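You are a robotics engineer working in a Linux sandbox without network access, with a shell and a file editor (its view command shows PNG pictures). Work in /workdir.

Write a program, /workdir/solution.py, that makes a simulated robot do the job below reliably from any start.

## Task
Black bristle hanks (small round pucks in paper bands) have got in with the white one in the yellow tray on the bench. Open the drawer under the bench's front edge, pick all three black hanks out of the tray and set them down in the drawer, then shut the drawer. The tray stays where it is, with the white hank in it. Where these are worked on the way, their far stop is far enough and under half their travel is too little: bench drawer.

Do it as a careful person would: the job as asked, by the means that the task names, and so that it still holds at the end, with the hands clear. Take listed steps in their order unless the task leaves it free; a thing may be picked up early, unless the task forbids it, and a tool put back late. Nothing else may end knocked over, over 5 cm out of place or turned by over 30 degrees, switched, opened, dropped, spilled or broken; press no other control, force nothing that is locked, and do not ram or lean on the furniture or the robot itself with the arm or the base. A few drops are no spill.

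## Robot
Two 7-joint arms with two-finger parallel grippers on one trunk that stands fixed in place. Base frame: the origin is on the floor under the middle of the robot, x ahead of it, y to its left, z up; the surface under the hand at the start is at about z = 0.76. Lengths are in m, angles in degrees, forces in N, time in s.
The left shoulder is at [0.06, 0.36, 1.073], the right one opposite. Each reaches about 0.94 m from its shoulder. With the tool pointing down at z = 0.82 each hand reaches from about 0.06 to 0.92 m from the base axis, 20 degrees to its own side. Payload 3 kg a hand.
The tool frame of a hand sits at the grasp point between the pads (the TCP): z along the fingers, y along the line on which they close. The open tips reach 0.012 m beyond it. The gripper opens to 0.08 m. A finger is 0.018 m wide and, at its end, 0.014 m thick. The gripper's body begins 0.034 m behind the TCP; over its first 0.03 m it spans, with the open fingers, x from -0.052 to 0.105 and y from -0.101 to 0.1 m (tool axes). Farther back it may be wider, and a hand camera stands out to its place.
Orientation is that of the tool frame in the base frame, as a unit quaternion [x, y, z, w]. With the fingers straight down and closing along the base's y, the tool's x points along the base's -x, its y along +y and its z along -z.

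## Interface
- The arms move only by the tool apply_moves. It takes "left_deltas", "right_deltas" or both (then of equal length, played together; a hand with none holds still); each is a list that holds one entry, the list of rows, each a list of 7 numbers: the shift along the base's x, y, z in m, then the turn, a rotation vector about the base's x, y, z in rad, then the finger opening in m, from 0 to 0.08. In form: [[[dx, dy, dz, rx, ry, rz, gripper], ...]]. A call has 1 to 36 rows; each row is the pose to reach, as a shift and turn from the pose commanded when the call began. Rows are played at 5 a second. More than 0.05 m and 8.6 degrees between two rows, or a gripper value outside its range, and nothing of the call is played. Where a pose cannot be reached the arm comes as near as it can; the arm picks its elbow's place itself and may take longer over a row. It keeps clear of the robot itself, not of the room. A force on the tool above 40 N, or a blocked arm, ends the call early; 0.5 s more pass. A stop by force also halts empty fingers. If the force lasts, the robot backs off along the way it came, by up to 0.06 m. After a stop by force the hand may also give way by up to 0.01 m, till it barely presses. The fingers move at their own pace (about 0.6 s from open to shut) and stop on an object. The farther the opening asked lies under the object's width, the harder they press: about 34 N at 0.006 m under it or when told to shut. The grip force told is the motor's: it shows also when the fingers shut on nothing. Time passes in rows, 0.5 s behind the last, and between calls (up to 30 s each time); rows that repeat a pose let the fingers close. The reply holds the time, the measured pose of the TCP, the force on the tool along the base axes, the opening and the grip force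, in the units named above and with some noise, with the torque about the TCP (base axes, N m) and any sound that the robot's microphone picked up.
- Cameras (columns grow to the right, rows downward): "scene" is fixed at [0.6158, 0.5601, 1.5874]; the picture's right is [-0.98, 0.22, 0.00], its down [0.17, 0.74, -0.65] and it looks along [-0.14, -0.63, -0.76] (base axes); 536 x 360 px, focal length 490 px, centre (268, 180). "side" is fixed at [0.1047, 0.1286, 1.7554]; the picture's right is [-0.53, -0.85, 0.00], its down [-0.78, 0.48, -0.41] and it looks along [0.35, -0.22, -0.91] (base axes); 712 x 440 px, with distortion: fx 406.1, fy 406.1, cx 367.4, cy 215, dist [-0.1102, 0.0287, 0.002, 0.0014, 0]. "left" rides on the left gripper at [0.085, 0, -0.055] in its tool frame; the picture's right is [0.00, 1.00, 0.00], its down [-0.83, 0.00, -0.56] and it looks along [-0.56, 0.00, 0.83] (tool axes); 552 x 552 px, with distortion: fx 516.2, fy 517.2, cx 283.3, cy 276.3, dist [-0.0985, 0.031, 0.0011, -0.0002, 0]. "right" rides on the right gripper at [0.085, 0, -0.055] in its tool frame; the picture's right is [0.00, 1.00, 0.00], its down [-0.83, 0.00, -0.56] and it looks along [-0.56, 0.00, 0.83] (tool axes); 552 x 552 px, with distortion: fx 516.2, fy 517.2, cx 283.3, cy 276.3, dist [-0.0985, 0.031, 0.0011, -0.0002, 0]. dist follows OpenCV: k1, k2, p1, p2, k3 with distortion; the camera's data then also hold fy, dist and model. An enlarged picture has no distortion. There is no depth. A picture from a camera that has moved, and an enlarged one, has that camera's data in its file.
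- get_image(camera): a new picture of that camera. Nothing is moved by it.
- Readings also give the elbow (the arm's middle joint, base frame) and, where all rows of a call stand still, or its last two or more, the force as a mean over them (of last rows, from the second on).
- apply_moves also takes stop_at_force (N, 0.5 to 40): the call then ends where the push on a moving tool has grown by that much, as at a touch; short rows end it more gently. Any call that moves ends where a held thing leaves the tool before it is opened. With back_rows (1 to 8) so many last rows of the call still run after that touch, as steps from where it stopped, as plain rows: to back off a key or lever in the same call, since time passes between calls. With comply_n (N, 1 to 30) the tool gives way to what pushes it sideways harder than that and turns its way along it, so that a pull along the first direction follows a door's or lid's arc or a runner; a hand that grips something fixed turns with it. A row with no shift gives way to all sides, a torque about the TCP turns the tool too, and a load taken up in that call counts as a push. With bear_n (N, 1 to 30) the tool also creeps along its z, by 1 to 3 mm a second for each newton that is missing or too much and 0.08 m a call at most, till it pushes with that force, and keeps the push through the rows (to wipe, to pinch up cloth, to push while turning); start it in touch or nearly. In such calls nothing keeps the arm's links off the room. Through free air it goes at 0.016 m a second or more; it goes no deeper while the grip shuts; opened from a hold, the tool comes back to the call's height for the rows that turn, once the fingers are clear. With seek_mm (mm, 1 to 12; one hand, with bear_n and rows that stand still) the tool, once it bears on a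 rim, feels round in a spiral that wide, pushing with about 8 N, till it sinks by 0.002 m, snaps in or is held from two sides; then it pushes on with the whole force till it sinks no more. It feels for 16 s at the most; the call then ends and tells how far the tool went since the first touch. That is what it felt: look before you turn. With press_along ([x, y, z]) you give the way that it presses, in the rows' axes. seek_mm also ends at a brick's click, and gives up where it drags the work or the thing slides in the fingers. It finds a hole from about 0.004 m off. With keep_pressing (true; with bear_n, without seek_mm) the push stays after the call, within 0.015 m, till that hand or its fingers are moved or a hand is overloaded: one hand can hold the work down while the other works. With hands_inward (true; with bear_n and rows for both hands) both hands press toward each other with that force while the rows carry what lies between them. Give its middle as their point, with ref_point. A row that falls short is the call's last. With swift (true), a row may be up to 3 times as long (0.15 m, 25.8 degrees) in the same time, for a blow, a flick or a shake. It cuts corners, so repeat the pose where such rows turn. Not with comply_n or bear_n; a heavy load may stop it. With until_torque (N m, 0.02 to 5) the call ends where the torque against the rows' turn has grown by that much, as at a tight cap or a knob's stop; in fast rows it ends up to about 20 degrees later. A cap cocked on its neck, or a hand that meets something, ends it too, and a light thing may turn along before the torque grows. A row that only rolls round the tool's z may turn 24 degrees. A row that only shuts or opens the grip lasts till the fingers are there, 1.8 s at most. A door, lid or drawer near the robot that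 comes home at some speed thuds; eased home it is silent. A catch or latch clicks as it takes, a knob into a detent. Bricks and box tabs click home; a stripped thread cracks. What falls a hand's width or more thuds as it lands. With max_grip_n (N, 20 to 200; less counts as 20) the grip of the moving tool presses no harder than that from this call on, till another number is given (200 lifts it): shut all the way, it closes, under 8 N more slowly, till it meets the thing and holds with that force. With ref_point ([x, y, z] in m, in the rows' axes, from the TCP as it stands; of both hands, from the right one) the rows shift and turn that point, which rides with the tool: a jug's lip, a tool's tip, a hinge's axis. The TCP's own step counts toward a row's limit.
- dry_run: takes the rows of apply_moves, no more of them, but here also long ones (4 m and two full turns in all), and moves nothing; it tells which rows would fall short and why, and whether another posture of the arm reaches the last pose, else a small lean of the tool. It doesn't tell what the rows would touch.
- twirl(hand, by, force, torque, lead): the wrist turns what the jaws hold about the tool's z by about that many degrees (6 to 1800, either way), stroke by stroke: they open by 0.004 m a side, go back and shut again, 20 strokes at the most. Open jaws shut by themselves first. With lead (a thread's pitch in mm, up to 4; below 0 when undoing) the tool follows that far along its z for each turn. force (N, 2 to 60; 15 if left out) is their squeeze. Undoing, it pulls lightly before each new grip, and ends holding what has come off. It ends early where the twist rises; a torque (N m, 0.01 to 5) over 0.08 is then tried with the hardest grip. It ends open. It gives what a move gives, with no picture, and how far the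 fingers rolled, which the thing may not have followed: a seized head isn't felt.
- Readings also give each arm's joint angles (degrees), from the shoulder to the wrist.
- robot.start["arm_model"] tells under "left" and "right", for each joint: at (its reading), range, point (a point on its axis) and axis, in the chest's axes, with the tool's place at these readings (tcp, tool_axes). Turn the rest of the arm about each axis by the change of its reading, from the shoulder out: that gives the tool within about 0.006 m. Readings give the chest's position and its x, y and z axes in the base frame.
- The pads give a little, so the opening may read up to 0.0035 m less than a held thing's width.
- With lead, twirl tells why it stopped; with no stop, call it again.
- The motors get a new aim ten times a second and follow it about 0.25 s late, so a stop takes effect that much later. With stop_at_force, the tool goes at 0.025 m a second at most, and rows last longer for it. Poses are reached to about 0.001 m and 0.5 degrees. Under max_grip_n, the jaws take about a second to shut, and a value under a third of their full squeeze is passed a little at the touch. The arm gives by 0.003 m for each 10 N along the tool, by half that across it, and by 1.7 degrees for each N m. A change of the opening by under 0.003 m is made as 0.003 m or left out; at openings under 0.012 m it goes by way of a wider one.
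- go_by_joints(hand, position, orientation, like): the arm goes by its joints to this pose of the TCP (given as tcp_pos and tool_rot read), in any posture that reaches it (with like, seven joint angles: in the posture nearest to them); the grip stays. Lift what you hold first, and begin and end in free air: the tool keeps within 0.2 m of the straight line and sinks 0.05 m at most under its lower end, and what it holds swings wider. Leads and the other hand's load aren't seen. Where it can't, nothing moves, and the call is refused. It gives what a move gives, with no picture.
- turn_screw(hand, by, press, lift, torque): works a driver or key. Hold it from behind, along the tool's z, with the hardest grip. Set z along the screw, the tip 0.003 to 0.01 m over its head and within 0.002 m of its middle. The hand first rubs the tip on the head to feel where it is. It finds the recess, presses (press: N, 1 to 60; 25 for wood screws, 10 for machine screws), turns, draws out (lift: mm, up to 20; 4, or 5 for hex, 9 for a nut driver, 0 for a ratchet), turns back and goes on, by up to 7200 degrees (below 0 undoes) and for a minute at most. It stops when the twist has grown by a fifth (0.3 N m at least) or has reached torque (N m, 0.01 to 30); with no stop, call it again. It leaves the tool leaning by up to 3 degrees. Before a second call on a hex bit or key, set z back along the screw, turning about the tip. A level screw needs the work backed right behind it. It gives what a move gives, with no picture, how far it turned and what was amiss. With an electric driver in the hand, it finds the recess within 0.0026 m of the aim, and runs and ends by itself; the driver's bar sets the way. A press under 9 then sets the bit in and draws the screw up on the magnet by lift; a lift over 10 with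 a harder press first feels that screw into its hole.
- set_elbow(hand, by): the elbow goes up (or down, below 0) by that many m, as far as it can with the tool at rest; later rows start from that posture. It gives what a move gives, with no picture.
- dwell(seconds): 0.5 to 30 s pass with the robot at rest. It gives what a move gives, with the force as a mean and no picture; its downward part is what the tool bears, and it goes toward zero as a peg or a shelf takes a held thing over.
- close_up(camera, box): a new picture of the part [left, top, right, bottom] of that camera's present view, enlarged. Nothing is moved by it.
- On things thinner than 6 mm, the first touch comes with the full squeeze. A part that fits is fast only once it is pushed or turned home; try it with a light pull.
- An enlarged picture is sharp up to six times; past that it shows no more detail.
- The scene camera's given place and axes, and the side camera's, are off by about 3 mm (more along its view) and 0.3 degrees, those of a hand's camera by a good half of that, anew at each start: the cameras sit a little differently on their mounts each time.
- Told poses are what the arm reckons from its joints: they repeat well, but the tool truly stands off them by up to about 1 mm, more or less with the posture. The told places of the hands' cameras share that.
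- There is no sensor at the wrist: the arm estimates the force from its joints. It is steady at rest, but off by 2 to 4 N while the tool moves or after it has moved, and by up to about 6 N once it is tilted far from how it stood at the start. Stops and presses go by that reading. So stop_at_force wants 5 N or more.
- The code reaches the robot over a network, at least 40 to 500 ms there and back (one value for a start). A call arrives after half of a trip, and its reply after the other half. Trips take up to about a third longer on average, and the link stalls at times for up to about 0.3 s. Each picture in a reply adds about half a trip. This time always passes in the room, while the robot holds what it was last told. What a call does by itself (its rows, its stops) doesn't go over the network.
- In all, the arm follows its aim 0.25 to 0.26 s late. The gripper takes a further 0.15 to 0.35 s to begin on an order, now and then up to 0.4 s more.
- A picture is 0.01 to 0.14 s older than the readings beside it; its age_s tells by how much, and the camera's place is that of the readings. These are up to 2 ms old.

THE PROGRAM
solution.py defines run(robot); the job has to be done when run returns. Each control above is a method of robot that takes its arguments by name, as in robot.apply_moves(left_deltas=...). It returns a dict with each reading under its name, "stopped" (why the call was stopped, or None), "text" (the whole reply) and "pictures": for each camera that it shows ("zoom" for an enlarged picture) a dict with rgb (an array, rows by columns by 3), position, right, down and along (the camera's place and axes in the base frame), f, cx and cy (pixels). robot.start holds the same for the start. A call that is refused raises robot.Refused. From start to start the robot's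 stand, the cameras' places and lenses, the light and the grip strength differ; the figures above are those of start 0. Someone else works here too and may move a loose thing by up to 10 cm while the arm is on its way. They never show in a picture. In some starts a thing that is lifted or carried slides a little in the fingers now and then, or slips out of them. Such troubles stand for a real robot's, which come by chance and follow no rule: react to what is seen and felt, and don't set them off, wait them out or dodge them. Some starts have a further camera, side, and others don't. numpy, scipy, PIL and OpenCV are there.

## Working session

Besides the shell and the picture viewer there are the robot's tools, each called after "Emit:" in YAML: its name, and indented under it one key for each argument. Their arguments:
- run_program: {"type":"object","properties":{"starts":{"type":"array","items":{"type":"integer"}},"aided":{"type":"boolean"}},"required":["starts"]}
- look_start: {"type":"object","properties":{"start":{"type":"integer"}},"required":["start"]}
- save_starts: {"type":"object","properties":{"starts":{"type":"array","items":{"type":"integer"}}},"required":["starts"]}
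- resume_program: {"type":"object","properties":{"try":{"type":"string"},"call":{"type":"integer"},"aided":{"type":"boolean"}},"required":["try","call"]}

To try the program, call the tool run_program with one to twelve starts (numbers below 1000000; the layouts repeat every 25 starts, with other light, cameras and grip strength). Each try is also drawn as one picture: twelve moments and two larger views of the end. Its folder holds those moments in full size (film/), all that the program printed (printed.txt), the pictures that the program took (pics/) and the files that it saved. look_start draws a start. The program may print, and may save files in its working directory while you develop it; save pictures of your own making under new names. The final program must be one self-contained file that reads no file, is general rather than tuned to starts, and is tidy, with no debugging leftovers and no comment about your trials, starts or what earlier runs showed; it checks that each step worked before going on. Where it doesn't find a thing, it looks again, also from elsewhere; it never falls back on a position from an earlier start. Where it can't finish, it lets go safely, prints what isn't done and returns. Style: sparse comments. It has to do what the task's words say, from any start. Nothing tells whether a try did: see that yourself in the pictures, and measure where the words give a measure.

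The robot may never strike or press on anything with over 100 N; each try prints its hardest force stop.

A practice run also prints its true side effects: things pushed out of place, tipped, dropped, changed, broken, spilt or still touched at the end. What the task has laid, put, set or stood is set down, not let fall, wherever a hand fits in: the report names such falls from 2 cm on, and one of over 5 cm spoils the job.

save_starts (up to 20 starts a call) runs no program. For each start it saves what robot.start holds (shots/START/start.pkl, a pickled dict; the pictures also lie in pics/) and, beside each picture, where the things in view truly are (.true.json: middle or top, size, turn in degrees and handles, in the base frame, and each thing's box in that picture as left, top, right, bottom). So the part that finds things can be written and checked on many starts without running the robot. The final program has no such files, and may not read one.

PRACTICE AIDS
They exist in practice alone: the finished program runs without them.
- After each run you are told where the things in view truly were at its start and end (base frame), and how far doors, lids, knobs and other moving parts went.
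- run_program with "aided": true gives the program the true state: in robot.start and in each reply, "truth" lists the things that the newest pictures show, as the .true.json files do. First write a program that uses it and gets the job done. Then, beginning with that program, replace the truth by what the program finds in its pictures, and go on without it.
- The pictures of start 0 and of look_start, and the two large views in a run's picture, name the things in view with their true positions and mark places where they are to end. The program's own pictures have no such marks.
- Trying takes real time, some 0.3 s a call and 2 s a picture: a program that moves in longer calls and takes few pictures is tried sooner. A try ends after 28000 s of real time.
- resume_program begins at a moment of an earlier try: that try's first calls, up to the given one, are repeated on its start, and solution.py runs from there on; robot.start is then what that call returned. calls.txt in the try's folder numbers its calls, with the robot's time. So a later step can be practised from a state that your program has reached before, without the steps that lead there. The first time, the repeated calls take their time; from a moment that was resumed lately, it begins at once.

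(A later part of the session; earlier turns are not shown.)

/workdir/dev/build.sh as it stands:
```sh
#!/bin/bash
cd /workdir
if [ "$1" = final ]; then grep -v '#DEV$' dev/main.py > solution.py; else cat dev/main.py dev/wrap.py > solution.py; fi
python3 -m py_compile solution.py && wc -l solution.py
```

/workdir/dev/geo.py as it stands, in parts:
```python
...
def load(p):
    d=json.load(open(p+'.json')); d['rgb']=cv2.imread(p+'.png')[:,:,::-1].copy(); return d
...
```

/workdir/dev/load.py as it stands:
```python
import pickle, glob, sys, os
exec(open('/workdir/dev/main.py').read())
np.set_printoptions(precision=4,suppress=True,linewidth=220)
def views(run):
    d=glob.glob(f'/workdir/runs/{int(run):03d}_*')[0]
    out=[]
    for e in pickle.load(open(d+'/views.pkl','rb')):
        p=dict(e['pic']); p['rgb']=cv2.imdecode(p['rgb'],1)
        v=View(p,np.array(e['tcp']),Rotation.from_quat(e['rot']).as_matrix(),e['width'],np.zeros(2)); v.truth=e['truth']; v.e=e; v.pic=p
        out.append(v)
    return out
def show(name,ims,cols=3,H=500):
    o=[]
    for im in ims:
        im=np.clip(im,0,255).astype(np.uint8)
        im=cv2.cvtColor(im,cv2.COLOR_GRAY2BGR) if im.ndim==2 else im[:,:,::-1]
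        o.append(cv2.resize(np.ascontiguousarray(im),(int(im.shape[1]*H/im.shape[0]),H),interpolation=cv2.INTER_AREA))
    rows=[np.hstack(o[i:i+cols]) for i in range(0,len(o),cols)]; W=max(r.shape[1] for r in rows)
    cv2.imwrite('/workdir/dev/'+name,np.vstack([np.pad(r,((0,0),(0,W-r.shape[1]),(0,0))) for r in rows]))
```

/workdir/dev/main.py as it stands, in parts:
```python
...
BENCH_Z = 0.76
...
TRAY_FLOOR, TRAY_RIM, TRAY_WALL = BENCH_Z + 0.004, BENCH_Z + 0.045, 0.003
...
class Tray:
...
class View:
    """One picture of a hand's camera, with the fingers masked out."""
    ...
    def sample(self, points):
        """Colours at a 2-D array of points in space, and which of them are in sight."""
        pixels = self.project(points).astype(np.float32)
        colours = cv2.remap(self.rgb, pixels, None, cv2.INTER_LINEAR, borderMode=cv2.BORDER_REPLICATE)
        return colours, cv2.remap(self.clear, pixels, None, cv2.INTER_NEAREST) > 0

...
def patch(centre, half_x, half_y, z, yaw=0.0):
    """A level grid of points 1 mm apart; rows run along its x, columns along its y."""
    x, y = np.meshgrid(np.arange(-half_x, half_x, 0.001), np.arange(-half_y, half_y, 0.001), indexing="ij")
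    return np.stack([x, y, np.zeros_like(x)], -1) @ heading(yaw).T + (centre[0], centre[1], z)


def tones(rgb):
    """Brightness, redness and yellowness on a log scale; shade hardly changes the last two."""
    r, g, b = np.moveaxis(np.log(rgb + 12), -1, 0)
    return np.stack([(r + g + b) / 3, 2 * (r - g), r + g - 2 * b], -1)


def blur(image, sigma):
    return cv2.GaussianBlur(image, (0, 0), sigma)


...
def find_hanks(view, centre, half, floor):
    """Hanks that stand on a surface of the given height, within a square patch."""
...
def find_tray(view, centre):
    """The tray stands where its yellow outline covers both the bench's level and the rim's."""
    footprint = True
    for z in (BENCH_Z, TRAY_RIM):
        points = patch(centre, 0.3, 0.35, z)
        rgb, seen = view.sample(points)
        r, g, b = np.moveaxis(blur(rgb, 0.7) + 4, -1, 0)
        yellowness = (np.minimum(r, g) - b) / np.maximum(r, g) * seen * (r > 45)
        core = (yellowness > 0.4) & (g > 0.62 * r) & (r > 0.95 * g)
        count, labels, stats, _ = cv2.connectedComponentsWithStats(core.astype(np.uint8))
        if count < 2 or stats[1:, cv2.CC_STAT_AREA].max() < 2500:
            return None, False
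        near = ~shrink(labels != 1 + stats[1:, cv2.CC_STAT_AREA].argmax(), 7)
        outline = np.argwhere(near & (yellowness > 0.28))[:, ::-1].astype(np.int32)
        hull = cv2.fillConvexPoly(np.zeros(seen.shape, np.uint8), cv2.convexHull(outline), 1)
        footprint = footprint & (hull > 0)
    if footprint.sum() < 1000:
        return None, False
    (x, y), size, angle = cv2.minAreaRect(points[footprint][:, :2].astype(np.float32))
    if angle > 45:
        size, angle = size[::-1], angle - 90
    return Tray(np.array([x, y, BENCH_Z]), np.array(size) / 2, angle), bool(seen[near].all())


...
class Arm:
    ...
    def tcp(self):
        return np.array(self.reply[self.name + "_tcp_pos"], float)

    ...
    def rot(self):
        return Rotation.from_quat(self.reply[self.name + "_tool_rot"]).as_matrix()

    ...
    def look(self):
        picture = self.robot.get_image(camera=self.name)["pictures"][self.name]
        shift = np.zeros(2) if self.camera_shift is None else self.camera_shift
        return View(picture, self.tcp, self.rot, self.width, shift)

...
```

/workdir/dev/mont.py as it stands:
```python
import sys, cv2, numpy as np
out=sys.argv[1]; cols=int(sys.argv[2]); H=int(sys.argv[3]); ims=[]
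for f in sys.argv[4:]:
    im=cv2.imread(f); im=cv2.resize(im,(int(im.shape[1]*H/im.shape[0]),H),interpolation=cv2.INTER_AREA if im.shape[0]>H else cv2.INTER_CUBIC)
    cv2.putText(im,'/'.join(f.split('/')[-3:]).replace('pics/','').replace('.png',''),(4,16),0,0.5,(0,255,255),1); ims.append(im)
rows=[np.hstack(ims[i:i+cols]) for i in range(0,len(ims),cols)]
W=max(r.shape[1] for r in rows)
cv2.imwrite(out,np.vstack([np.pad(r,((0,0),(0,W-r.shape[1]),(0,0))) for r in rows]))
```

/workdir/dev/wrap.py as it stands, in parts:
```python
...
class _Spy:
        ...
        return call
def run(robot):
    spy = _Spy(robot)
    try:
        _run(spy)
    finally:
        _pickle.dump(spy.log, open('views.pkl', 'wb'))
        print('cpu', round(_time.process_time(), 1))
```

View /workdir/dev/m.png

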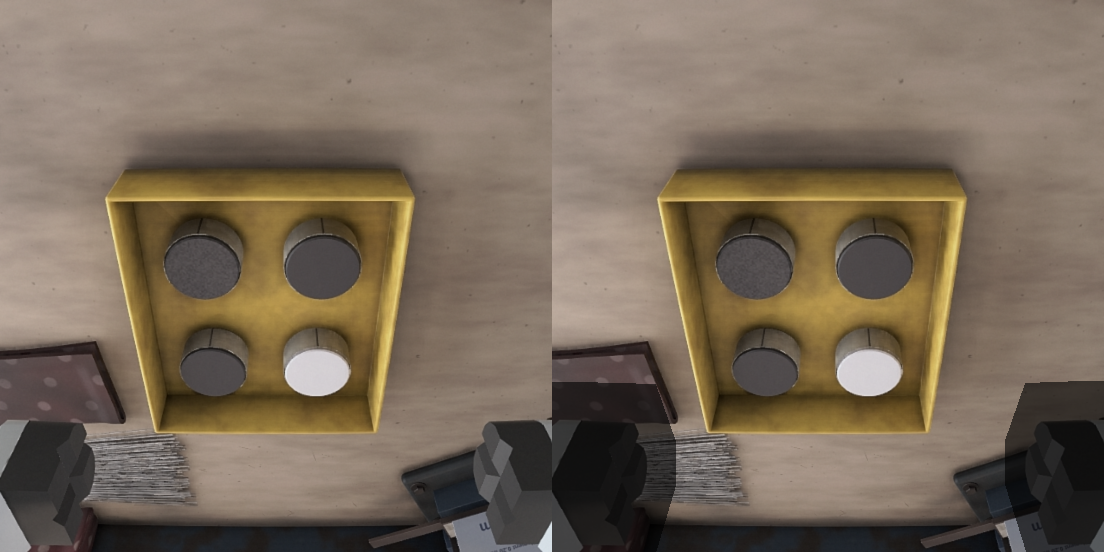

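```bash
cd /workdir/dev; cat > t1.py <<'E'
from load import *
import json
v=views(6)[0]
print(v.rgb[310,260], v.rgb[185,260], v.rgb[410,260], v.rgb[100,260])
def startview(s,h):
    st=pickle.load(open(f'/workdir/shots/{s}/start.pkl','rb'))
    v=View(st['pictures'][h],np.array(st[h+'_tcp_pos']),Rotation.from_quat(st[h+'_tool_rot']).as_matrix(),0.08,np.zeros(2))
    v.truth=json.load(open(f'/workdir/shots/{s}/pics/000_{h}.true.json'))
    return v
for s in range(30):
  for h in ('left','right'):
    v=startview(s,h)
    T=v.truth if isinstance(v.truth,list) else v.truth['things']
    t=[t for t in T if 'tray' in t['name']]
    if not t: continue
    c=np.array(t[0]['centre'])
    pts=patch(c,0.10,0.09,0.785)
    rgb,seen=v.sample(pts)
    if seen.mean()<0.5: continue
    r,g,b=np.moveaxis(blur(rgb,0.7)+4,-1,0)
    y=(np.minimum(r,g)-b)/np.maximum(r,g)
    to=tones(blur(rgb,0.7))
    pts=patch(c+(-0.17,0,0),0.04,0.2,0.76)
    rgb2,seen2=v.sample(pts)
    r,g,b=np.moveaxis(blur(rgb2,0.7)+4,-1,0)
    y2=(np.minimum(r,g)-b)/np.maximum(r,g)
    print(s,h,round(seen.mean(),2),np.percentile(y[seen],[40,60,80,95]).round(2),np.percentile(y2[seen2],[5,50,95]).round(2) if seen2.any() else None)
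E
python3 t1.py
```

```text
[174. 143.  73.] [128. 102.  50.] [115.  93.  43.] [153. 136. 121.]
0 left 0.93 [0.28 0.35 0.37 0.38] [0.05 0.06 0.07]
2 left 0.65 [0.24 0.34 0.36 0.38] [0.11 0.12 0.14]
3 left 0.89 [0.3  0.36 0.38 0.4 ] [0.04 0.05 0.06]
5 left 0.81 [0.27 0.36 0.38 0.4 ] [0.11 0.12 0.13]
6 left 0.58 [0.35 0.38 0.4  0.41] [0.1  0.11 0.12]
8 left 0.82 [0.26 0.35 0.38 0.39] [0.06 0.07 0.08]
9 left 0.64 [0.31 0.36 0.37 0.39] [0.08 0.09 0.1 ]
10 left 0.61 [0.21 0.35 0.38 0.4 ] [0.1  0.11 0.13]
11 left 0.58 [0.21 0.35 0.38 0.4 ] [0.1  0.11 0.12]
12 left 0.58 [0.23 0.35 0.38 0.4 ] [0.12 0.13 0.14]
13 left 0.52 [0.21 0.35 0.39 0.41] [0.09 0.1  0.11]
17 left 0.61 [0.29 0.36 0.39 0.4 ] [0.07 0.08 0.09]
18 left 0.65 [0.23 0.34 0.36 0.38] [0.06 0.07 0.08]
20 left 0.53 [0.3  0.36 0.38 0.39] [0.11 0.12 0.13]
20 right 0.53 [0.27 0.37 0.39 0.4 ] [0.11 0.12 0.13]
21 left 0.81 [0.25 0.35 0.37 0.39] [0.05 0.06 0.07]
24 left 0.6 [0.26 0.35 0.37 0.39] [0.09 0.1  0.11]
28 left 0.56 [0.29 0.34 0.36 0.39] [0.07 0.08 0.09]
```

```bash
cd /workdir/dev; ls ../runs/005*/pics ../runs/004*/pics | grep png | tr '\n' ' '; python3 mont.py m.png 4 380 $(ls ../runs/005*/pics/*right.png ../runs/005*/pics/*left.png | tail -8)
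```

```text
000_left.png 000_right.png 000_scene.png 000_side.png 003_right.png 006_right.png 007_zoom.png 008_scene.png 009_side.png 011_right.png 028_right.png 029_scene.png 031_left.png 034_left.png 000_left.png 000_right.png 000_scene.png 000_side.png 005_left.png 008_left.png 009_zoom.png 043_right.png 045_right.png 046_scene.png 056_scene.png 057_side.png 062_right.png 064_right.png 067_right.png 068_scene.png 
```

View /workdir/dev/m.png

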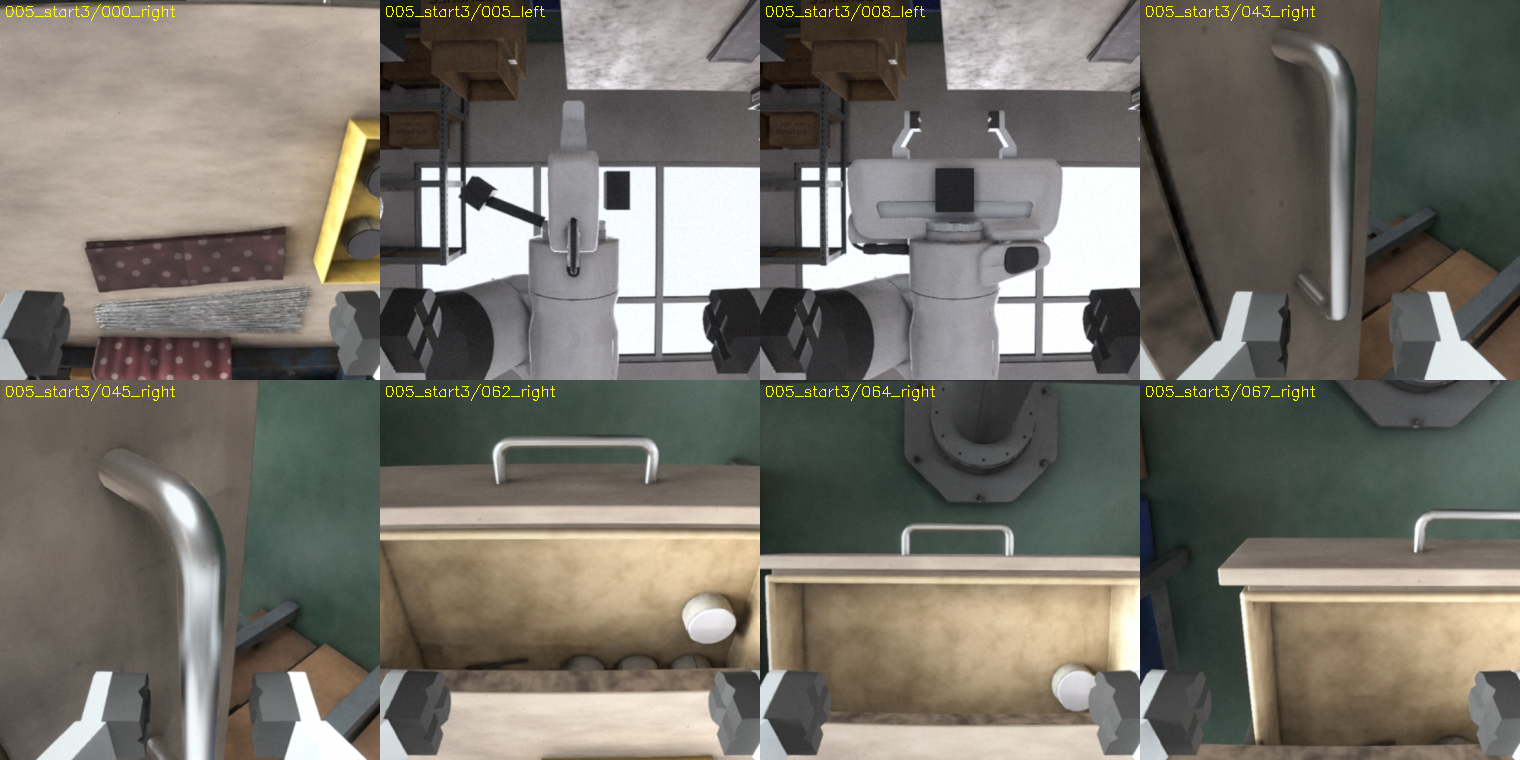

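```bash
cd /workdir/dev; cat > t1.py <<'E'
from load import *
for f,box in (('062',(100,250,400,400)),('064',(80,310,400,470)),('067',(200,340,500,500))):
    im=cv2.imread(f'/workdir/runs/005_start3/pics/{f}_right.png')[:,:,::-1].astype(np.float32)
    r,g,b=np.moveaxis(blur(im,0.7)[box[1]:box[3],box[0]:box[2]]+4,-1,0)
    y=(np.minimum(r,g)-b)/np.maximum(r,g)
    print(f,np.percentile(y,[5,50,95,99]).round(2), np.median(g/r), np.median(b/r))
im=cv2.imread(f'/workdir/runs/005_start3/pics/000_right.png')[:,:,::-1].astype(np.float32)
print(im[200,520],im[380,500])
E
python3 t1.py
```

```text
062 [0.16 0.18 0.2  0.21] 0.8730194 0.68620664
064 [0.16 0.18 0.2  0.2 ] 0.87995815 0.7004392
067 [0.16 0.18 0.2  0.2 ] 0.8669585 0.68395185
[255. 255. 166.] [63. 50. 22.]
```

```bash
cd /workdir/dev; python3 - <<'E'
s=open('main.py').read()
s=s.replace("core = (yellowness > 0.4) &","core = (yellowness > 0.29) &").replace("near & (yellowness > 0.28)","near & (yellowness > 0.24)")
s=s.replace("    return Tray(np.array([x, y, BENCH_Z]), np.array(size) / 2, angle), bool(seen[near].all())",
"    return Tray(np.array([x, y, BENCH_Z]), np.array(size) / 2, angle), bool(seen[near].all() and min(size) > 0.15)")
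open('main.py','w').write(s)
E
cat > t1.py <<'E'
from load import *
v=views(6)[0]
print(find_tray(v,np.array([0.75,0,0.76])))
for h in find_hanks(v,np.array([0.8,0,0.76]),0.28,TRAY_FLOOR): print(h,np.round(h.info,2))
E
python3 t1.py; ./build.sh
```

```text
(Tray(centre=array([ 0.806 , -0.0155,  0.76  ]), half=array([0.11  , 0.0945]), yaw=0.0), True)
Hank(top=array([0.8572, 0.0257, 0.792 ]), black=np.False_) [25.48 72.    0.01  5.4   0.04 -0.01  0.5 ]
Hank(top=array([0.7566, 0.0262, 0.792 ]), black=np.True_) [24.65 69.    0.02  4.44  0.12  0.04 -0.68]
Hank(top=array([ 0.8572, -0.0578,  0.792 ]), black=np.True_) [25.22 72.    0.02  4.48  0.11  0.04 -0.37]
Hank(top=array([ 0.7569, -0.0575,  0.792 ]), black=np.True_) [24.82 72.    0.05  4.5   0.11  0.05 -0.53]
829 solution.py
```

Emit:
run_program:
  starts: [12]
  aided: true

```text
start 12: the program ran to its end; ended at 300 s after 116 calls; force stops 0; side effects: none; picture: runs/007_start12/film.png
truly, at the start (base frame, m): bench drawer middle [0.708, -0.07, 0.669], slid to 0.0 (shut 0.0, open 0.25); black bristle hank middle [0.755, -0.056, 0.778], turned -90.0 degrees; black bristle hank middle [0.755, 0.028, 0.778], turned -90.0 degrees; black bristle hank middle [0.855, -0.056, 0.778], turned -90.0 degrees; paper band middle [0.755, 0.028, 0.778], turned -90.0 degrees; paper band middle [0.755, -0.056, 0.778], turned -90.0 degrees; yellow hank tray middle [0.803, -0.014, 0.782], turned -90.0 degrees; bristle hank middle [0.855, 0.028, 0.778], turned -90.0 degrees; paper band middle [0.855, 0.028, 0.778], turned -90.0 degrees; paper band middle [0.855, -0.056, 0.778], turned -90.0 degrees; bristle hank middle [0.9, 0.322, 0.774], turned -20.0 degrees; paper band middle [0.9, 0.322, 0.774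], turned -20.0 degrees; black feeder lever middle [0.972, 0.264, 0.831], turned to -0.0 degrees (shut 0.0, open 8.0)
truly, at the end (base frame, m): bench drawer middle [0.708, -0.07, 0.669], slid to -0.0 (shut 0.0, open 0.25); black bristle hank middle [0.726, -0.026, 0.662], turned -135.0 degrees; black bristle hank middle [0.751, -0.146, 0.662], turned -135.0 degrees; black bristle hank middle [0.662, -0.1, 0.662], turned 31.0 degrees
truly, parts that move: bench drawer slides from 0 (shut) to 250 (open) mm: 0 at the start, 0 to 234.1 on the way, -0 at the end; black feeder lever turns from 0 (shut) to 8 (open) degrees: -0 at the start, -0 to -0 on the way, -0 at the end; blue rod lock knob turns from 0 (shut) to 120 (open) degrees: -0 at the start, -0 to -0 on the way, -0 at the end; taped feeder weight slides from 50 (shut) to 158 (open) mm: 49.4 at the start, 49.4 to 49.4 on the way, 49.4 at the end; picker slide slides from 0 (shut) to 22 (open) mm: -0 at the start, -0 to -0 on the way, -0 at the end; white clamp lever turns from 0 (shut) to 60 (open) degrees: 0 at the start, 0 to 0 on the way, 0 at the end
.3332, -0.0716, 0.7163] F=[0.9, -0.5, 2.4] w=0.0 g=0.0 q=[11, 34, 22, 143, -70, 13, -80] 
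[99] t=244.5 r n=8 {'stop_at_force': 25} p=[0.4553, -0.0712, 0.7166] F=[-5.0, -1.5, 1.8] w=0.0003 g=0.3 q=[0, 41, 28, 129, -56, 22, -104] 
[100] t=246.4 r n=5 {} p=[0.445, -0.0712, 0.7163] F=[1.0, -0.2, -0.4] w=0.0 g=0.0 q=[0, 40, 27, 130, -57, 21, -102] 
[101] t=249.5 r n=11 {} p=[0.445, -0.0709, 0.8898] F=[0.3, -0.3, -1.1] w=0.0 g=0.0 q=[-26, 14, 61, 140, -22, 34, -127] 
[102] t=256.5 r n=31 {} p=[0.5354, -0.0725, 1.0161] F=[0.5, 0.0, 0.8] w=0.08 g=0.0 q=[-5, 20, 36, 101, 0, 82, 32] 
[103] image right #21
      truth [('bench', 0.589, -0.07, 0.669, None), ('black', 0.543, -0.1, 0.662, 0), ('black', 0.607, -0.026, 0.662, 0), ('black', 0.632, -0.146, 0.662, 0)]
   drawer out 0.1185
[104] t=263.0 r n=26 {} p=[0.4112, -0.0705, 0.8906] F=[3.3, 0.2, 1.1] w=0.0281 g=0.1 q=[7, 2, 38, 151, -111, 38, 57] 
[105] t=265.6 r n=9 {} p=[0.4096, -0.0714, 0.7296] F=[2.0, 0.3, 0.0] w=0.0281 g=0.1 q=[12, 37, 32, 143, -131, 62, 70] 
[106] t=267.8 r n=4 {'stop_at_force': 12} p=[0.4111, -0.0718, 0.7] F=[1.5, -0.6, 2.1] w=0.0281 g=0.1 q=[14, 43, 29, 140, -133, 65, 72] 
[107] t=269.9 r n=4 {'stop_at_force': 10} p=[0.4327, -0.0718, 0.6826] F=[2.3, 0.1, -0.5] w=0.0281 g=0.0 q=[14, 46, 27, 136, -136, 64, 71] 
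[108] t=272.2 r n=3 {'max_grip_n': 30} p=[0.4317, -0.0717, 0.6813] F=[-0.7, -1.2, 0.5] w=0.0099 g=26.7 q=[14, 46, 27, 136, -136, 64, 71] 
[109] t=277.7 r n=7 {'stop_at_force': 25} p=[0.5412, -0.0717, 0.6815] F=[-2.2, -1.0, -0.1] w=0.0099 g=27.1 q=[10, 50, 23, 121, -139, 53, 63] 
[110] t=281.5 r n=15 {'stop_at_force': 12} p=[0.5506, -0.0717, 0.6812] F=[-12.0, -3.7, -0.9] w=0.0099 g=26.5 q=[10, 50, 23, 120, -139, 51, 62]  heard: thud
[111] t=284.2 r n=3 {} p=[0.5506, -0.0717, 0.6812] F=[1.6, 0.3, -0.9] w=0.0278 g=0.0 q=[10, 50, 23, 120, -139, 51, 62] 
[112] t=286.3 r n=6 {} p=[0.5356, -0.0715, 0.7006] F=[3.7, 0.3, -0.5] w=0.0278 g=0.0 q=[10, 46, 24, 124, -138, 52, 63] 
[113] t=289.5 r n=11 {} p=[0.5348, -0.0717, 0.8896] F=[2.3, -0.3, -0.7] w=0.0278 g=0.0 q=[5, 16, 29, 135, -119, 36, 50] 
[114] t=295.5 r n=26 {} p=[0.6091, -0.0717, 1.0159] F=[-0.2, -0.1, 0.0] w=0.0798 g=0.1 q=[-1, 33, 33, 83, -5, 88, 32] 
[115] image right #22
      truth [('black', 0.662, -0.1, 0.662, 0), ('black', 0.726, -0.026, 0.662, 0), ('black', 0.751, -0.146, 0.662, 0)]
   drawer out -0.0001
[116] t=299.7 r n=14 {} p=[0.3999, -0.4193, 1.0397] F=[0.9, 0.1, 0.2] w=0.0798 g=0.1 q=[-23, -35, 13, 156, 8, 58, -16] 
cpu 3.0
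```

```bash
cd /workdir; cut -c1-330 runs/007*/printed.txt | sed 's/ q=\[[^]]*\]//' | head -150
```

```text
[1] t=3.1 l n=12 {} p=[0.3998, 0.4203, 1.0393] F=[0.0, -1.0, 0.5] w=0.08 g=0.0 
[2] t=6.3 r n=11 {} p=[0.6448, 0.0003, 1.034] F=[-0.1, -0.4, 0.0] w=0.08 g=0.0 
[3] image right #0
      truth [('bench', 0.708, -0.07, 0.669, None), ('black', 0.755, -0.056, 0.778, 0), ('black', 0.755, 0.028, 0.778, 0), ('black', 0.855, -0.056, 0.778, 0), ('brist', 0.855, 0.028, 0.778, 0), ('yello', 0.803, -0.014, 0.782, 0)]
[4] t=9.0 r n=5 {} p=[0.7016, -0.0157, 1.0355] F=[0.2, 0.2, -0.1] w=0.08 g=0.0 
[5] image right #1
[6] t=12.3 r n=9 {} p=[0.756, -0.057, 0.8624] F=[0.5, -0.7, 1.1] w=0.08 g=0.0 
[7] image right #2
[8] t=19.2 r n=28 {} p=[0.7571, -0.057, 0.8619] F=[0.4, -0.3, 0.9] w=0.08 g=0.0 
[9] image right #3
[10] t=26.1 r n=28 {} p=[0.7563, -0.0573, 0.8621] F=[1.1, -0.5, 0.8] w=0.08 g=0.0 
[11] image right #4
   camera shift right [-0.  -0.1]
[12] t=28.5 r n=5 {} p=[0.7561, -0.0573, 0.8898] F=[-0.6, 0.5, -1.0] w=0.08 g=0.1 
[13] t=31.9 r n=13 {} p=[0.654, -0.0149, 1.0115] F=[-0.3, -0.8, 0.4] w=0.08 g=0.1 
[14] image right #5
   edge (array([ 0.58294491, -0.01500001,  0.76      ]), np.float64(0.05085189328412256)) bar [ 0.5539972  -0.07302572  0.68      ]
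[15] t=34.6 r n=7 {} p=[0.6386, -0.0724, 0.9013] F=[0.3, 1.0, 0.8] w=0.08 g=0.1 
[16] image right #6
   edge (array([ 0.58217362, -0.07302572,  0.76      ]), np.float64(-0.06303159775628396)) bar [ 0.55331151 -0.07202633  0.68      ] [ 0.58993888 -0.07388539  0.98957874]
[17] t=37.4 r n=7 {} p=[0.5183, -0.0735, 0.9018] F=[1.4, -0.2, 0.6] w=0.08 g=0.1 
[18] image right #7
   edge None bar [ 0.55368403 -0.071026    0.68      ] [ 0.46943896 -0.07408556  0.9896796 ]
   drawer Drawer(home=array([ 0.55342188, -0.07153394,  0.68097825]), yaw=np.float64(-0.06303159775628396), edge=np.float64(0.028753357418255413), out=0.0)
[19] t=44.0 r n=26 {} p=[0.529, -0.0721, 0.8906] F=[1.0, 1.5, 0.0] w=0.0275 g=0.1 
[20] t=46.6 r n=9 {} p=[0.5289, -0.0712, 0.7303] F=[1.4, 0.9, 0.4] w=0.0275 g=0.0 
[21] t=49.0 r n=5 {'stop_at_force': 12} p=[0.5292, -0.0711, 0.6997] F=[1.0, 2.0, -0.3] w=0.0275 g=0.1 
[22] t=51.1 r n=4 {'stop_at_force': 10} p=[0.5513, -0.0722, 0.6823] F=[1.5, 0.1, 0.5] w=0.0275 g=0.0 
[23] t=53.5 r n=3 {'max_grip_n': 30} p=[0.5504, -0.0719, 0.6819] F=[-1.2, -2.4, 0.3] w=0.0099 g=26.2 
[24] t=60.2 r n=8 {'stop_at_force': 25} p=[0.424, -0.0719, 0.6817] F=[6.7, 0.4, -0.5] w=0.0099 g=26.6 
[25] t=62.4 r n=3 {} p=[0.4238, -0.0719, 0.6817] F=[1.8, -0.7, -2.0] w=0.0278 g=0.1 
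[26] t=64.4 r n=6 {} p=[0.3986, -0.0716, 0.6994] F=[3.0, 0.8, -0.2] w=0.0278 g=0.0 
[27] t=67.4 r n=11 {} p=[0.3991, -0.0721, 0.8902] F=[1.6, 0.0, -0.4] w=0.0278 g=0.1 
[28] t=73.4 r n=26 {} p=[0.533, -0.0709, 1.0163] F=[-0.5, -0.7, -0.2] w=0.0795 g=0.1 
[29] image right #8
      truth [('bench', 0.581, -0.07, 0.669, None)]
   drawer out 0.1255
[30] t=76.2 r n=7 {} p=[0.5132, -0.0719, 0.8905] F=[1.4, 0.2, 0.7] w=0.0235 g=0.0 
[31] t=78.6 r n=8 {} p=[0.5122, -0.0712, 0.7555] F=[1.3, -0.8, 0.6] w=0.0 g=15.7 
[32] t=81.3 r n=5 {'stop_at_force': 10} p=[0.513, -0.0718, 0.7154] F=[1.7, 0.2, -0.1] w=0.0 g=16.1 
[33] t=87.4 r n=8 {'stop_at_force': 25} p=[0.3884, -0.0716, 0.7172] F=[6.8, -2.1, -0.1] w=0.0 g=15.9 
[34] t=89.2 r n=5 {} p=[0.398, -0.0711, 0.7167] F=[-0.7, 0.7, 0.7] w=0.0 g=15.5 
[35] t=92.2 r n=11 {} p=[0.3983, -0.0711, 0.8899] F=[1.0, -0.5, 0.4] w=0.0 g=15.8 
[36] t=94.4 r n=7 {} p=[0.4653, -0.072, 1.0159] F=[0.7, -0.5, 0.0] w=0.08 g=0.1 
[37] image right #9
      truth [('bench', 0.474, -0.07, 0.669, None), ('brist', 0.516, 0.08, 0.662, 0), ('brist', 0.616, -0.06, 0.662, 0), ('brist', 0.616, 0.01, 0.662, 0), ('brist', 0.616, 0.08, 0.662, 0)]
   drawer out 0.2331
[38] t=96.6 r n=4 {} p=[0.4692, -0.0713, 1.0166] F=[-0.5, -0.4, 0.2] w=0.08 g=0.2 
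[39] image right #10
   drawer out 0.2324
   in drawer [([0.518, 0.077], False, [25.36, 71.0, 0.04, 5.14, 0.09, 0.04, 0.3])] [([0.521, 0.079], [0.03, 0.029])]
[40] t=99.7 r n=9 {} p=[0.7006, -0.0151, 1.035] F=[-0.9, 0.6, 0.2] w=0.08 g=0.1 
[41] image right #11
   tray Tray(centre=array([ 0.80549997, -0.01550002,  0.76      ]), half=array([0.10849999, 0.09449998]), yaw=0.0) [([0.8566, -0.0576], True, [25.16, 72.0, 0.02, 4.54, 0.11, 0.04, -0.41]), ([0.7567, -0.0574], True, [24.99, 72.0, 0.05, 4.56, 0.11, 0.04, -0.53]), ([0.8566, 0.0258], False, [25.52, 72.0, 0.01, 5.47, 0.04, -0.01, 0.4
   grasp right 50.0 4.0 0.005 room 0.0054589016
   set-down [ 0.517 -0.146  0.677] 5.0 room 0.0134
[42] t=103.5 r n=11 {} p=[0.7567, 0.0261, 0.8903] F=[-1.2, 0.3, 1.1] w=0.0664 g=0.0 
[43] t=105.3 r n=5 {} p=[0.7557, 0.0265, 0.8595] F=[0.2, -0.2, 0.2] w=0.0664 g=0.0 
[44] image right #12
      truth [('brist', 0.9, 0.322, 0.774, 0)]
   close [([0.7554, 0.0271], True, [24.78, 67.0, 0.04, 4.31, 0.09, -0.01, -0.78])]
[45] t=107.5 r n=4 {} p=[0.7551, 0.0266, 0.8353] F=[0.2, -0.5, 0.1] w=0.0664 g=0.0 
[46] t=110.3 r n=5 {'stop_at_force': 9} p=[0.7555, 0.0271, 0.7895] F=[0.5, -0.5, 0.2] w=0.0664 g=0.1 
[47] t=112.6 r n=3 {'max_grip_n': 35} p=[0.7556, 0.0271, 0.7896] F=[0.2, -0.4, 0.0] w=0.0542 g=33.8 
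[48] t=114.8 r n=7 {} p=[0.7547, 0.0274, 0.8492] F=[0.5, 0.0, -1.1] w=0.0542 g=34.3 
[49] t=118.3 r n=13 {} p=[0.5175, -0.1465, 0.8498] F=[0.1, 0.9, -0.8] w=0.0542 g=34.1 
[50] t=120.9 r n=9 {} p=[0.5173, -0.1468, 0.7347] F=[0.3, 0.4, 1.2] w=0.0542 g=33.6 
[51] t=123.7 r n=5 {'stop_at_force': 10} p=[0.517, -0.1463, 0.6911] F=[-0.2, 0.1, 0.3] w=0.0542 g=34.1 
[52] t=127.2 r n=24 {'stop_at_force': 6} p=[0.5171, -0.1463, 0.674] F=[0.3, 0.6, -0.3] w=0.0542 g=33.5 STOP stopped in row 14 (right hand): the force on the tool changed by as much as was asked; the commanded pose now lies on the row's line, as far along as the tool got
   touch at [-0.0001  0.0002 -0.001 ]
[53] t=128.8 r n=3 {} p=[0.5171, -0.1463, 0.674] F=[0.1, 0.6, 0.0] w=0.0702 g=0.0 
[54] t=130.9 r n=6 {} p=[0.517, -0.1462, 0.7091] F=[0.8, 0.0, 0.2] w=0.0702 g=0.0 
[55] t=133.9 r n=11 {} p=[0.5175, -0.1466, 0.8894] F=[1.1, -0.5, 0.2] w=0.0702 g=0.1 
[56] t=136.3 r n=8 {} p=[0.4688, -0.0706, 1.0173] F=[0.6, -1.0, -0.1] w=0.08 g=0.1 
[57] image right #13
      truth [('black', 0.517, -0.146, 0.662, 0)]
   drawer out 0.233
   in drawer [([0.519, -0.147], True, [25.07, 70.0, 0.03, 4.39, 0.09, 0.02, -0.5]), ([0.518, 0.077], False, [25.38, 71.0, 0.03, 5.29, 0.09, 0.04, 0.3])] [([0.521, 0.079], [0.03, 0.028]), ([0.522, -0.148], [0.028, 0.028])]
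[58] t=139.6 r n=9 {} p=[0.7006, -0.0163, 1.0342] F=[-0.5, 0.8, 0.4] w=0.08 g=0.0 
[59] image right #14
   tray Tray(centre=array([ 0.80549997, -0.01500002,  0.76      ]), half=array([0.10900003, 0.0945    ]), yaw=0.0) [([0.7571, -0.057], True, [24.99, 72.0, 0.04, 4.55, 0.11, 0.04, -0.6]), ([0.8572, 0.0263], False, [25.49, 72.0, 0.01, 5.46, 0.04, -0.01, 0.47]), ([0.8572, -0.0572], True, [25.18, 72.0, 0.02, 4.54, 0.12, 0.04, -0.4])
   grasp right 50.0 -8.0 0.008 room 0.007244544
   set-down [ 0.492 -0.026  0.677] 5.0 room 0.0201
[60] t=143.3 r n=11 {} p=[0.7575, -0.0574, 0.8902] F=[0.2, -0.3, 0.8] w=0.0658 g=0.0 
[61] t=145.1 r n=5 {} p=[0.7572, -0.056, 0.8569] F=[0.5, 0.0, 1.6] w=0.0658 g=0.1 
[62] image right #15
   close [([0.7558, -0.0567], True, [24.99, 69.0, 0.06, 4.34, 0.09, -0.02, -0.82])]
[63] t=147.2 r n=4 {} p=[0.7563, -0.0564, 0.8318] F=[-0.2, -0.9, 0.6] w=0.0658 g=0.0 
[64] t=150.1 r n=5 {'stop_at_force': 9} p=[0.756, -0.0559, 0.787] F=[0.7, 0.6, 1.0] w=0.0658 g=0.0 
[65] t=152.1 r n=3 {'max_grip_n': 35} p=[0.7561, -0.056, 0.7871] F=[0.9, 0.4, 0.9] w=0.0542 g=33.4 
[66] t=154.3 r n=7 {} p=[0.7564, -0.0564, 0.846] F=[0.0, -0.5, -0.6] w=0.0542 g=33.6 
[67] t=157.5 r n=12 {} p=[0.4921, -0.0265, 0.8464] F=[0.4, -0.1, -1.0] w=0.0542 g=33.5 
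[68] t=160.2 r n=9 {} p=[0.4925, -0.0263, 0.7315] F=[0.7, 0.1, 1.4] w=0.0542 g=33.8 
[69] t=162.9 r n=5 {'stop_at_force': 10} p=[0.4919, -0.0264, 0.6875] F=[-0.5, -0.6, 2.4] w=0.0542 g=33.7 
[70] t=166.6 r n=23 {'stop_at_force': 6} p=[0.4927, -0.0261, 0.671] F=[0.9, -0.1, 1.7] w=0.0542 g=33.7 STOP stopped in row 14 (right hand): the force on the tool changed by as much as was asked; the commanded pose now lies on the row's line, as far along as the tool got
   touch at [ 0.0003  0.0003 -0.0009]
[71] t=168.2 r n=3 {} p=[0.4928, -0.0261, 0.671] F=[1.2, -0.1, 1.7] w=0.0702 g=0.1 
[72] t=170.2 r n=6 {} p=[0.4929, -0.0263, 0.7061] F=[0.8, 0.1, 0.3] w=0.0702 g=0.0 
[73] t=173.2 r n=11 {} p=[0.4931, -0.0266, 0.89] F=[0.1, -0.7, 0.0] w=0.0702 g=0.0 
[74] t=175.4 r n=7 {} p=[0.4684, -0.0717, 1.0163] F=[0.6, -0.1, 0.2] w=0.08 g=0.1 
[75] image right #16
      truth [('black', 0.492, -0.026, 0.662, 0)]
   drawer out 0.233
   in drawer [([0.494, -0.028], True, [25.36, 72.0, 0.05, 4.36, 0.1, 0.02, -0.67]), ([0.518, 0.077], False, [25.36, 70.0, 0.04, 5.24, 0.09, 0.04, 0.33]), ([0.519, -0.147], True, [25.22, 71.0, 0.03, 4.34, 0.09, 0.02, -0.5])] [([0.496, -0.027], [0.027, 0.028]), ([0.522, -0.149], [0.028, 0.028]), ([0.521, 0.079], [0.03, 0.028])]
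[76] t=178.7 r n=9 {} p=[0.7009, -0.0149, 1.0347] F=[0.2, -1.1, 0.7] w=0.08 g=0.1 
[77] image right #17
   tray Tray(centre=array([ 0.80549997, -0.01550002,  0.76      ]), half=array([0.10900003, 0.0945    ]), yaw=0.0) [([0.8567, 0.0259], False, [25.44, 72.0, 0.01, 5.4, 0.04, -0.01, 0.47]), ([0.8567, -0.0575], True, [25.12, 72.0, 0.02, 4.48, 0.12, 0.04, -0.41])]
   grasp right 65.0 32.0 0.005 room 0.002487071
   set-down [ 0.429 -0.101  0.677] 185.0 room 0.0162
[78] t=183.5 r n=16 {} p=[0.8564, -0.0592, 0.8901] F=[1.2, -0.2, -0.2] w=0.0661 g=0.0 
[79] t=185.3 r n=5 {} p=[0.8559, -0.0583, 0.8596] F=[1.1, -1.0, 0.2] w=0.0661 g=0.1 
[80] image right #18
   close [([0.8552, 0.0247], False, [25.87, 63.0, 0.01, 5.41, 0.04, -0.01, 0.22]), ([0.8549, -0.0573], True, [24.69, 72.0, 0.05, 4.34, 0.08, -0.03, -0.76])]
[81] t=187.6 r n=4 {} p=[0.8538, -0.0586, 0.8342] F=[2.2, -0.7, 1.0] w=0.0661 g=0.1 
[82] t=190.4 r n=5 {'stop_at_force': 9} p=[0.8539, -0.059, 0.7896] F=[1.7, -0.7, -0.2] w=0.0661 g=0.1 
[83] t=192.7 r n=3 {'max_grip_n': 35} p=[0.8539, -0.0589, 0.7899] F=[1.7, -0.6, -0.7] w=0.0531 g=33.5 
[84] t=194.9 r n=7 {} p=[0.8541, -0.0588, 0.8486] F=[1.5, -0.3, -1.4] w=0.0531 g=34.1 
[85] t=199.8 r n=20 {} p=[0.4313, -0.1016, 0.8487] F=[1.4, 0.3, -0.3] w=0.0531 g=33.5 
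[86] t=202.4 r n=9 {} p=[0.4312, -0.1011, 0.734] F=[-0.1, -0.2, 1.9] w=0.0531 g=33.9 
[87] t=205.1 r n=5 {'stop_at_force': 10} p=[0.4309, -0.101, 0.6903] F=[0.1, -0.3, 0.5] w=0.0531 g=33.4 
[88] t=208.6 r n=23 {'stop_at_force': 6} p=[0.4311, -0.101, 0.6742] F=[0.3, -1.3, 1.9] w=0.0531 g=34.2 STOP stopped in row 13 (right hand): the force on the tool changed by as much as was asked; the commanded pose now lies on the row's line, as far along as the tool got
   touch at [ 0.0001  0.0003 -0.0003]
[89] t=210.4 r n=3 {} p=[0.4311, -0.101, 0.6742] F=[0.3, -1.2, 1.2] w=0.0702 g=0.1 
[90] t=212.4 r n=6 {} p=[0.4308, -0.1011, 0.7091] F=[0.8, -0.6, 0.4] w=0.0702 g=0.0 
[91] t=215.5 r n=11 {} p=[0.431, -0.1011, 0.8899] F=[-0.6, -1.2, -0.7] w=0.0702 g=0.1 
[92] t=223.5 r n=36 {} p=[0.4681, -0.0718, 1.0165] F=[0.4, -0.9, -0.1] w=0.08 g=0.1 
[93] image right #19
      truth [('black', 0.428, -0.1, 0.662, 0)]
   drawer out 0.2325
   in drawer [([0.432, -0.101], True, [25.15, 72.0, 0.03, 4.41, 0.1, 0.01, -0.64]), ([0.519, 0.078], False, [25.56, 70.0, 0.04, 5.26, 0.09, 0.04, 0.34]), ([0.495, -0.027], True, [25.41, 68.0, 0.05, 4.38, 0.1, 0.02, -0.64]), ([0.52, -0.147], True, [25.27, 72.0, 0.04, 4.37, 0.09, 0.02, -0.5])] [([0.431, -0.102], [0.027, 0.028]), (
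[94] t=225.7 r n=4 {} p=[0.4699, -0.0709, 1.0162] F=[-1.2, -1.2, 0.3] w=0.08 g=0.0 
[95] image right #20
   drawer out 0.2323
[96] t=233.2 r n=31 {} p=[0.3332, -0.0713, 0.8895] F=[1.6, 0.0, 1.2] w=0.0 g=0.0 
[97] t=235.9 r n=8 {} p=[0.3329, -0.0714, 0.7559] F=[1.8, -0.7, 0.9] w=0.0 g=0.1 
[98] t=238.6 r n=5 {'stop_at_force': 10} p=[0.3332, -0.0716, 0.7163] F=[0.9, -0.5, 2.4] w=0.0 g=0.0 
[99] t=244.5 r n=8 {'stop_at_force': 25} p=[0.4553, -0.0712, 0.7166] F=[-5.0, -1.5, 1.8] w=0.0003 g=0.3 
[100] t=246.4 r n=5 {} p=[0.445, -0.0712, 0.7163] F=[1.0, -0.2, -0.4] w=0.0 g=0.0 
[101] t=249.5 r n=11 {} p=[0.445, -0.0709, 0.8898] F=[0.3, -0.3, -1.1] w=0.0 g=0.0 
[102] t=256.5 r n=31 {} p=[0.5354, -0.0725, 1.0161] F=[0.5, 0.0, 0.8] w=0.08 g=0.0 
[103] image right #21
      truth [('bench', 0.589, -0.07, 0.669, None), ('black', 0.543, -0.1, 0.662, 0), ('black', 0.607, -0.026, 0.662, 0), ('black', 0.632, -0.146, 0.662, 0)]
   drawer out 0.1185
[104] t=263.0 r n=26 {} p=[0.4112, -0.0705, 0.8906] F=[3.3, 0.2, 1.1] w=0.0281 g=0.1 
[105] t=265.6 r n=9 {} p=[0.4096, -0.0714, 0.7296] F=[2.0, 0.3, 0.0] w=0.0281 g=0.1 
[106] t=267.8 r n=4 {'stop_at_force': 12} p=[0.4111, -0.0718, 0.7] F=[1.5, -0.6, 2.1] w=0.0281 g=0.1 
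[107] t=269.9 r n=4 {'stop_at_force': 10} p=[0.4327, -0.0718, 0.6826] F=[2.3, 0.1, -0.5] w=0.0281 g=0.0 
[108] t=272.2 r n=3 {'max_grip_n': 30} p=[0.4317, -0.0717, 0.6813] F=[-0.7, -1.2, 0.5] w=0.0099 g=26.7 
[109] t=277.7 r n=7 {'stop_at_force': 25} p=[0.5412, -0.0717, 0.6815] F=[-2.2, -1.0, -0.1] w=0.0099 g=27.1 
[110] t=281.5 r n=15 {'stop_at_force': 12} p=[0.5506, -0.0717, 0.6812] F=[-12.0, -3.7, -0.9] w=0.0099 g=26.5  heard: thud
```

View /workdir/runs/007_start12/film.png

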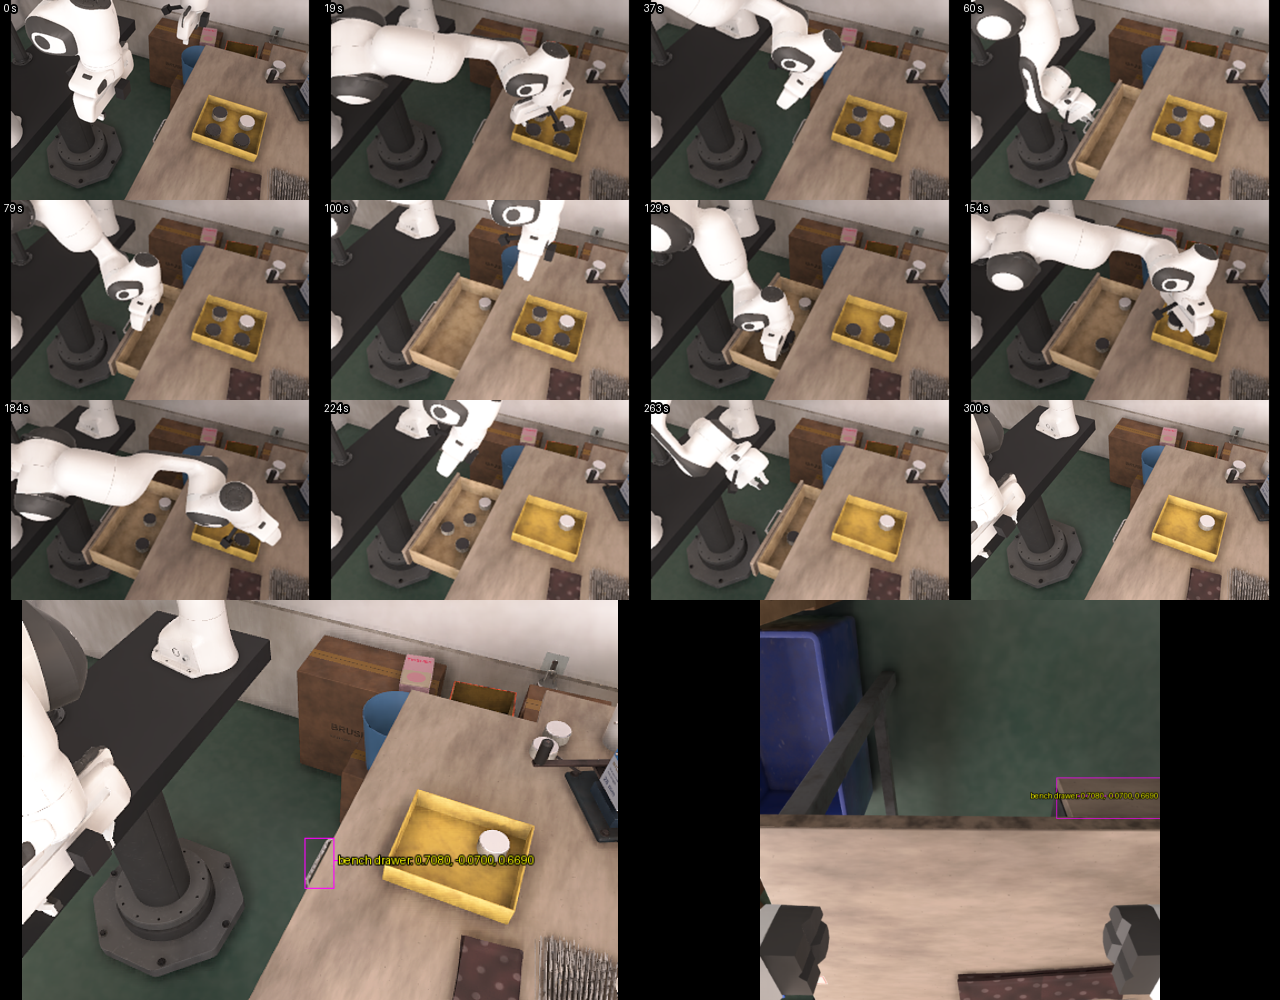

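```bash
cd /workdir/dev; python3 - <<'E'
s=open('wrap.py').read()
s=s.replace('''def run(robot):
    spy = _Spy(robot)''','''_log = open('log.txt', 'w'); _print = print
def print(*a):
    _print(*a, file=_log, flush=True)
    if not str(a[0]).startswith(('[', ' ')): _print(*a)
def run(robot):
    spy = _Spy(robot)''')
open('wrap.py','w').write(s)
E
./build.sh
```

```text
833 solution.py
```

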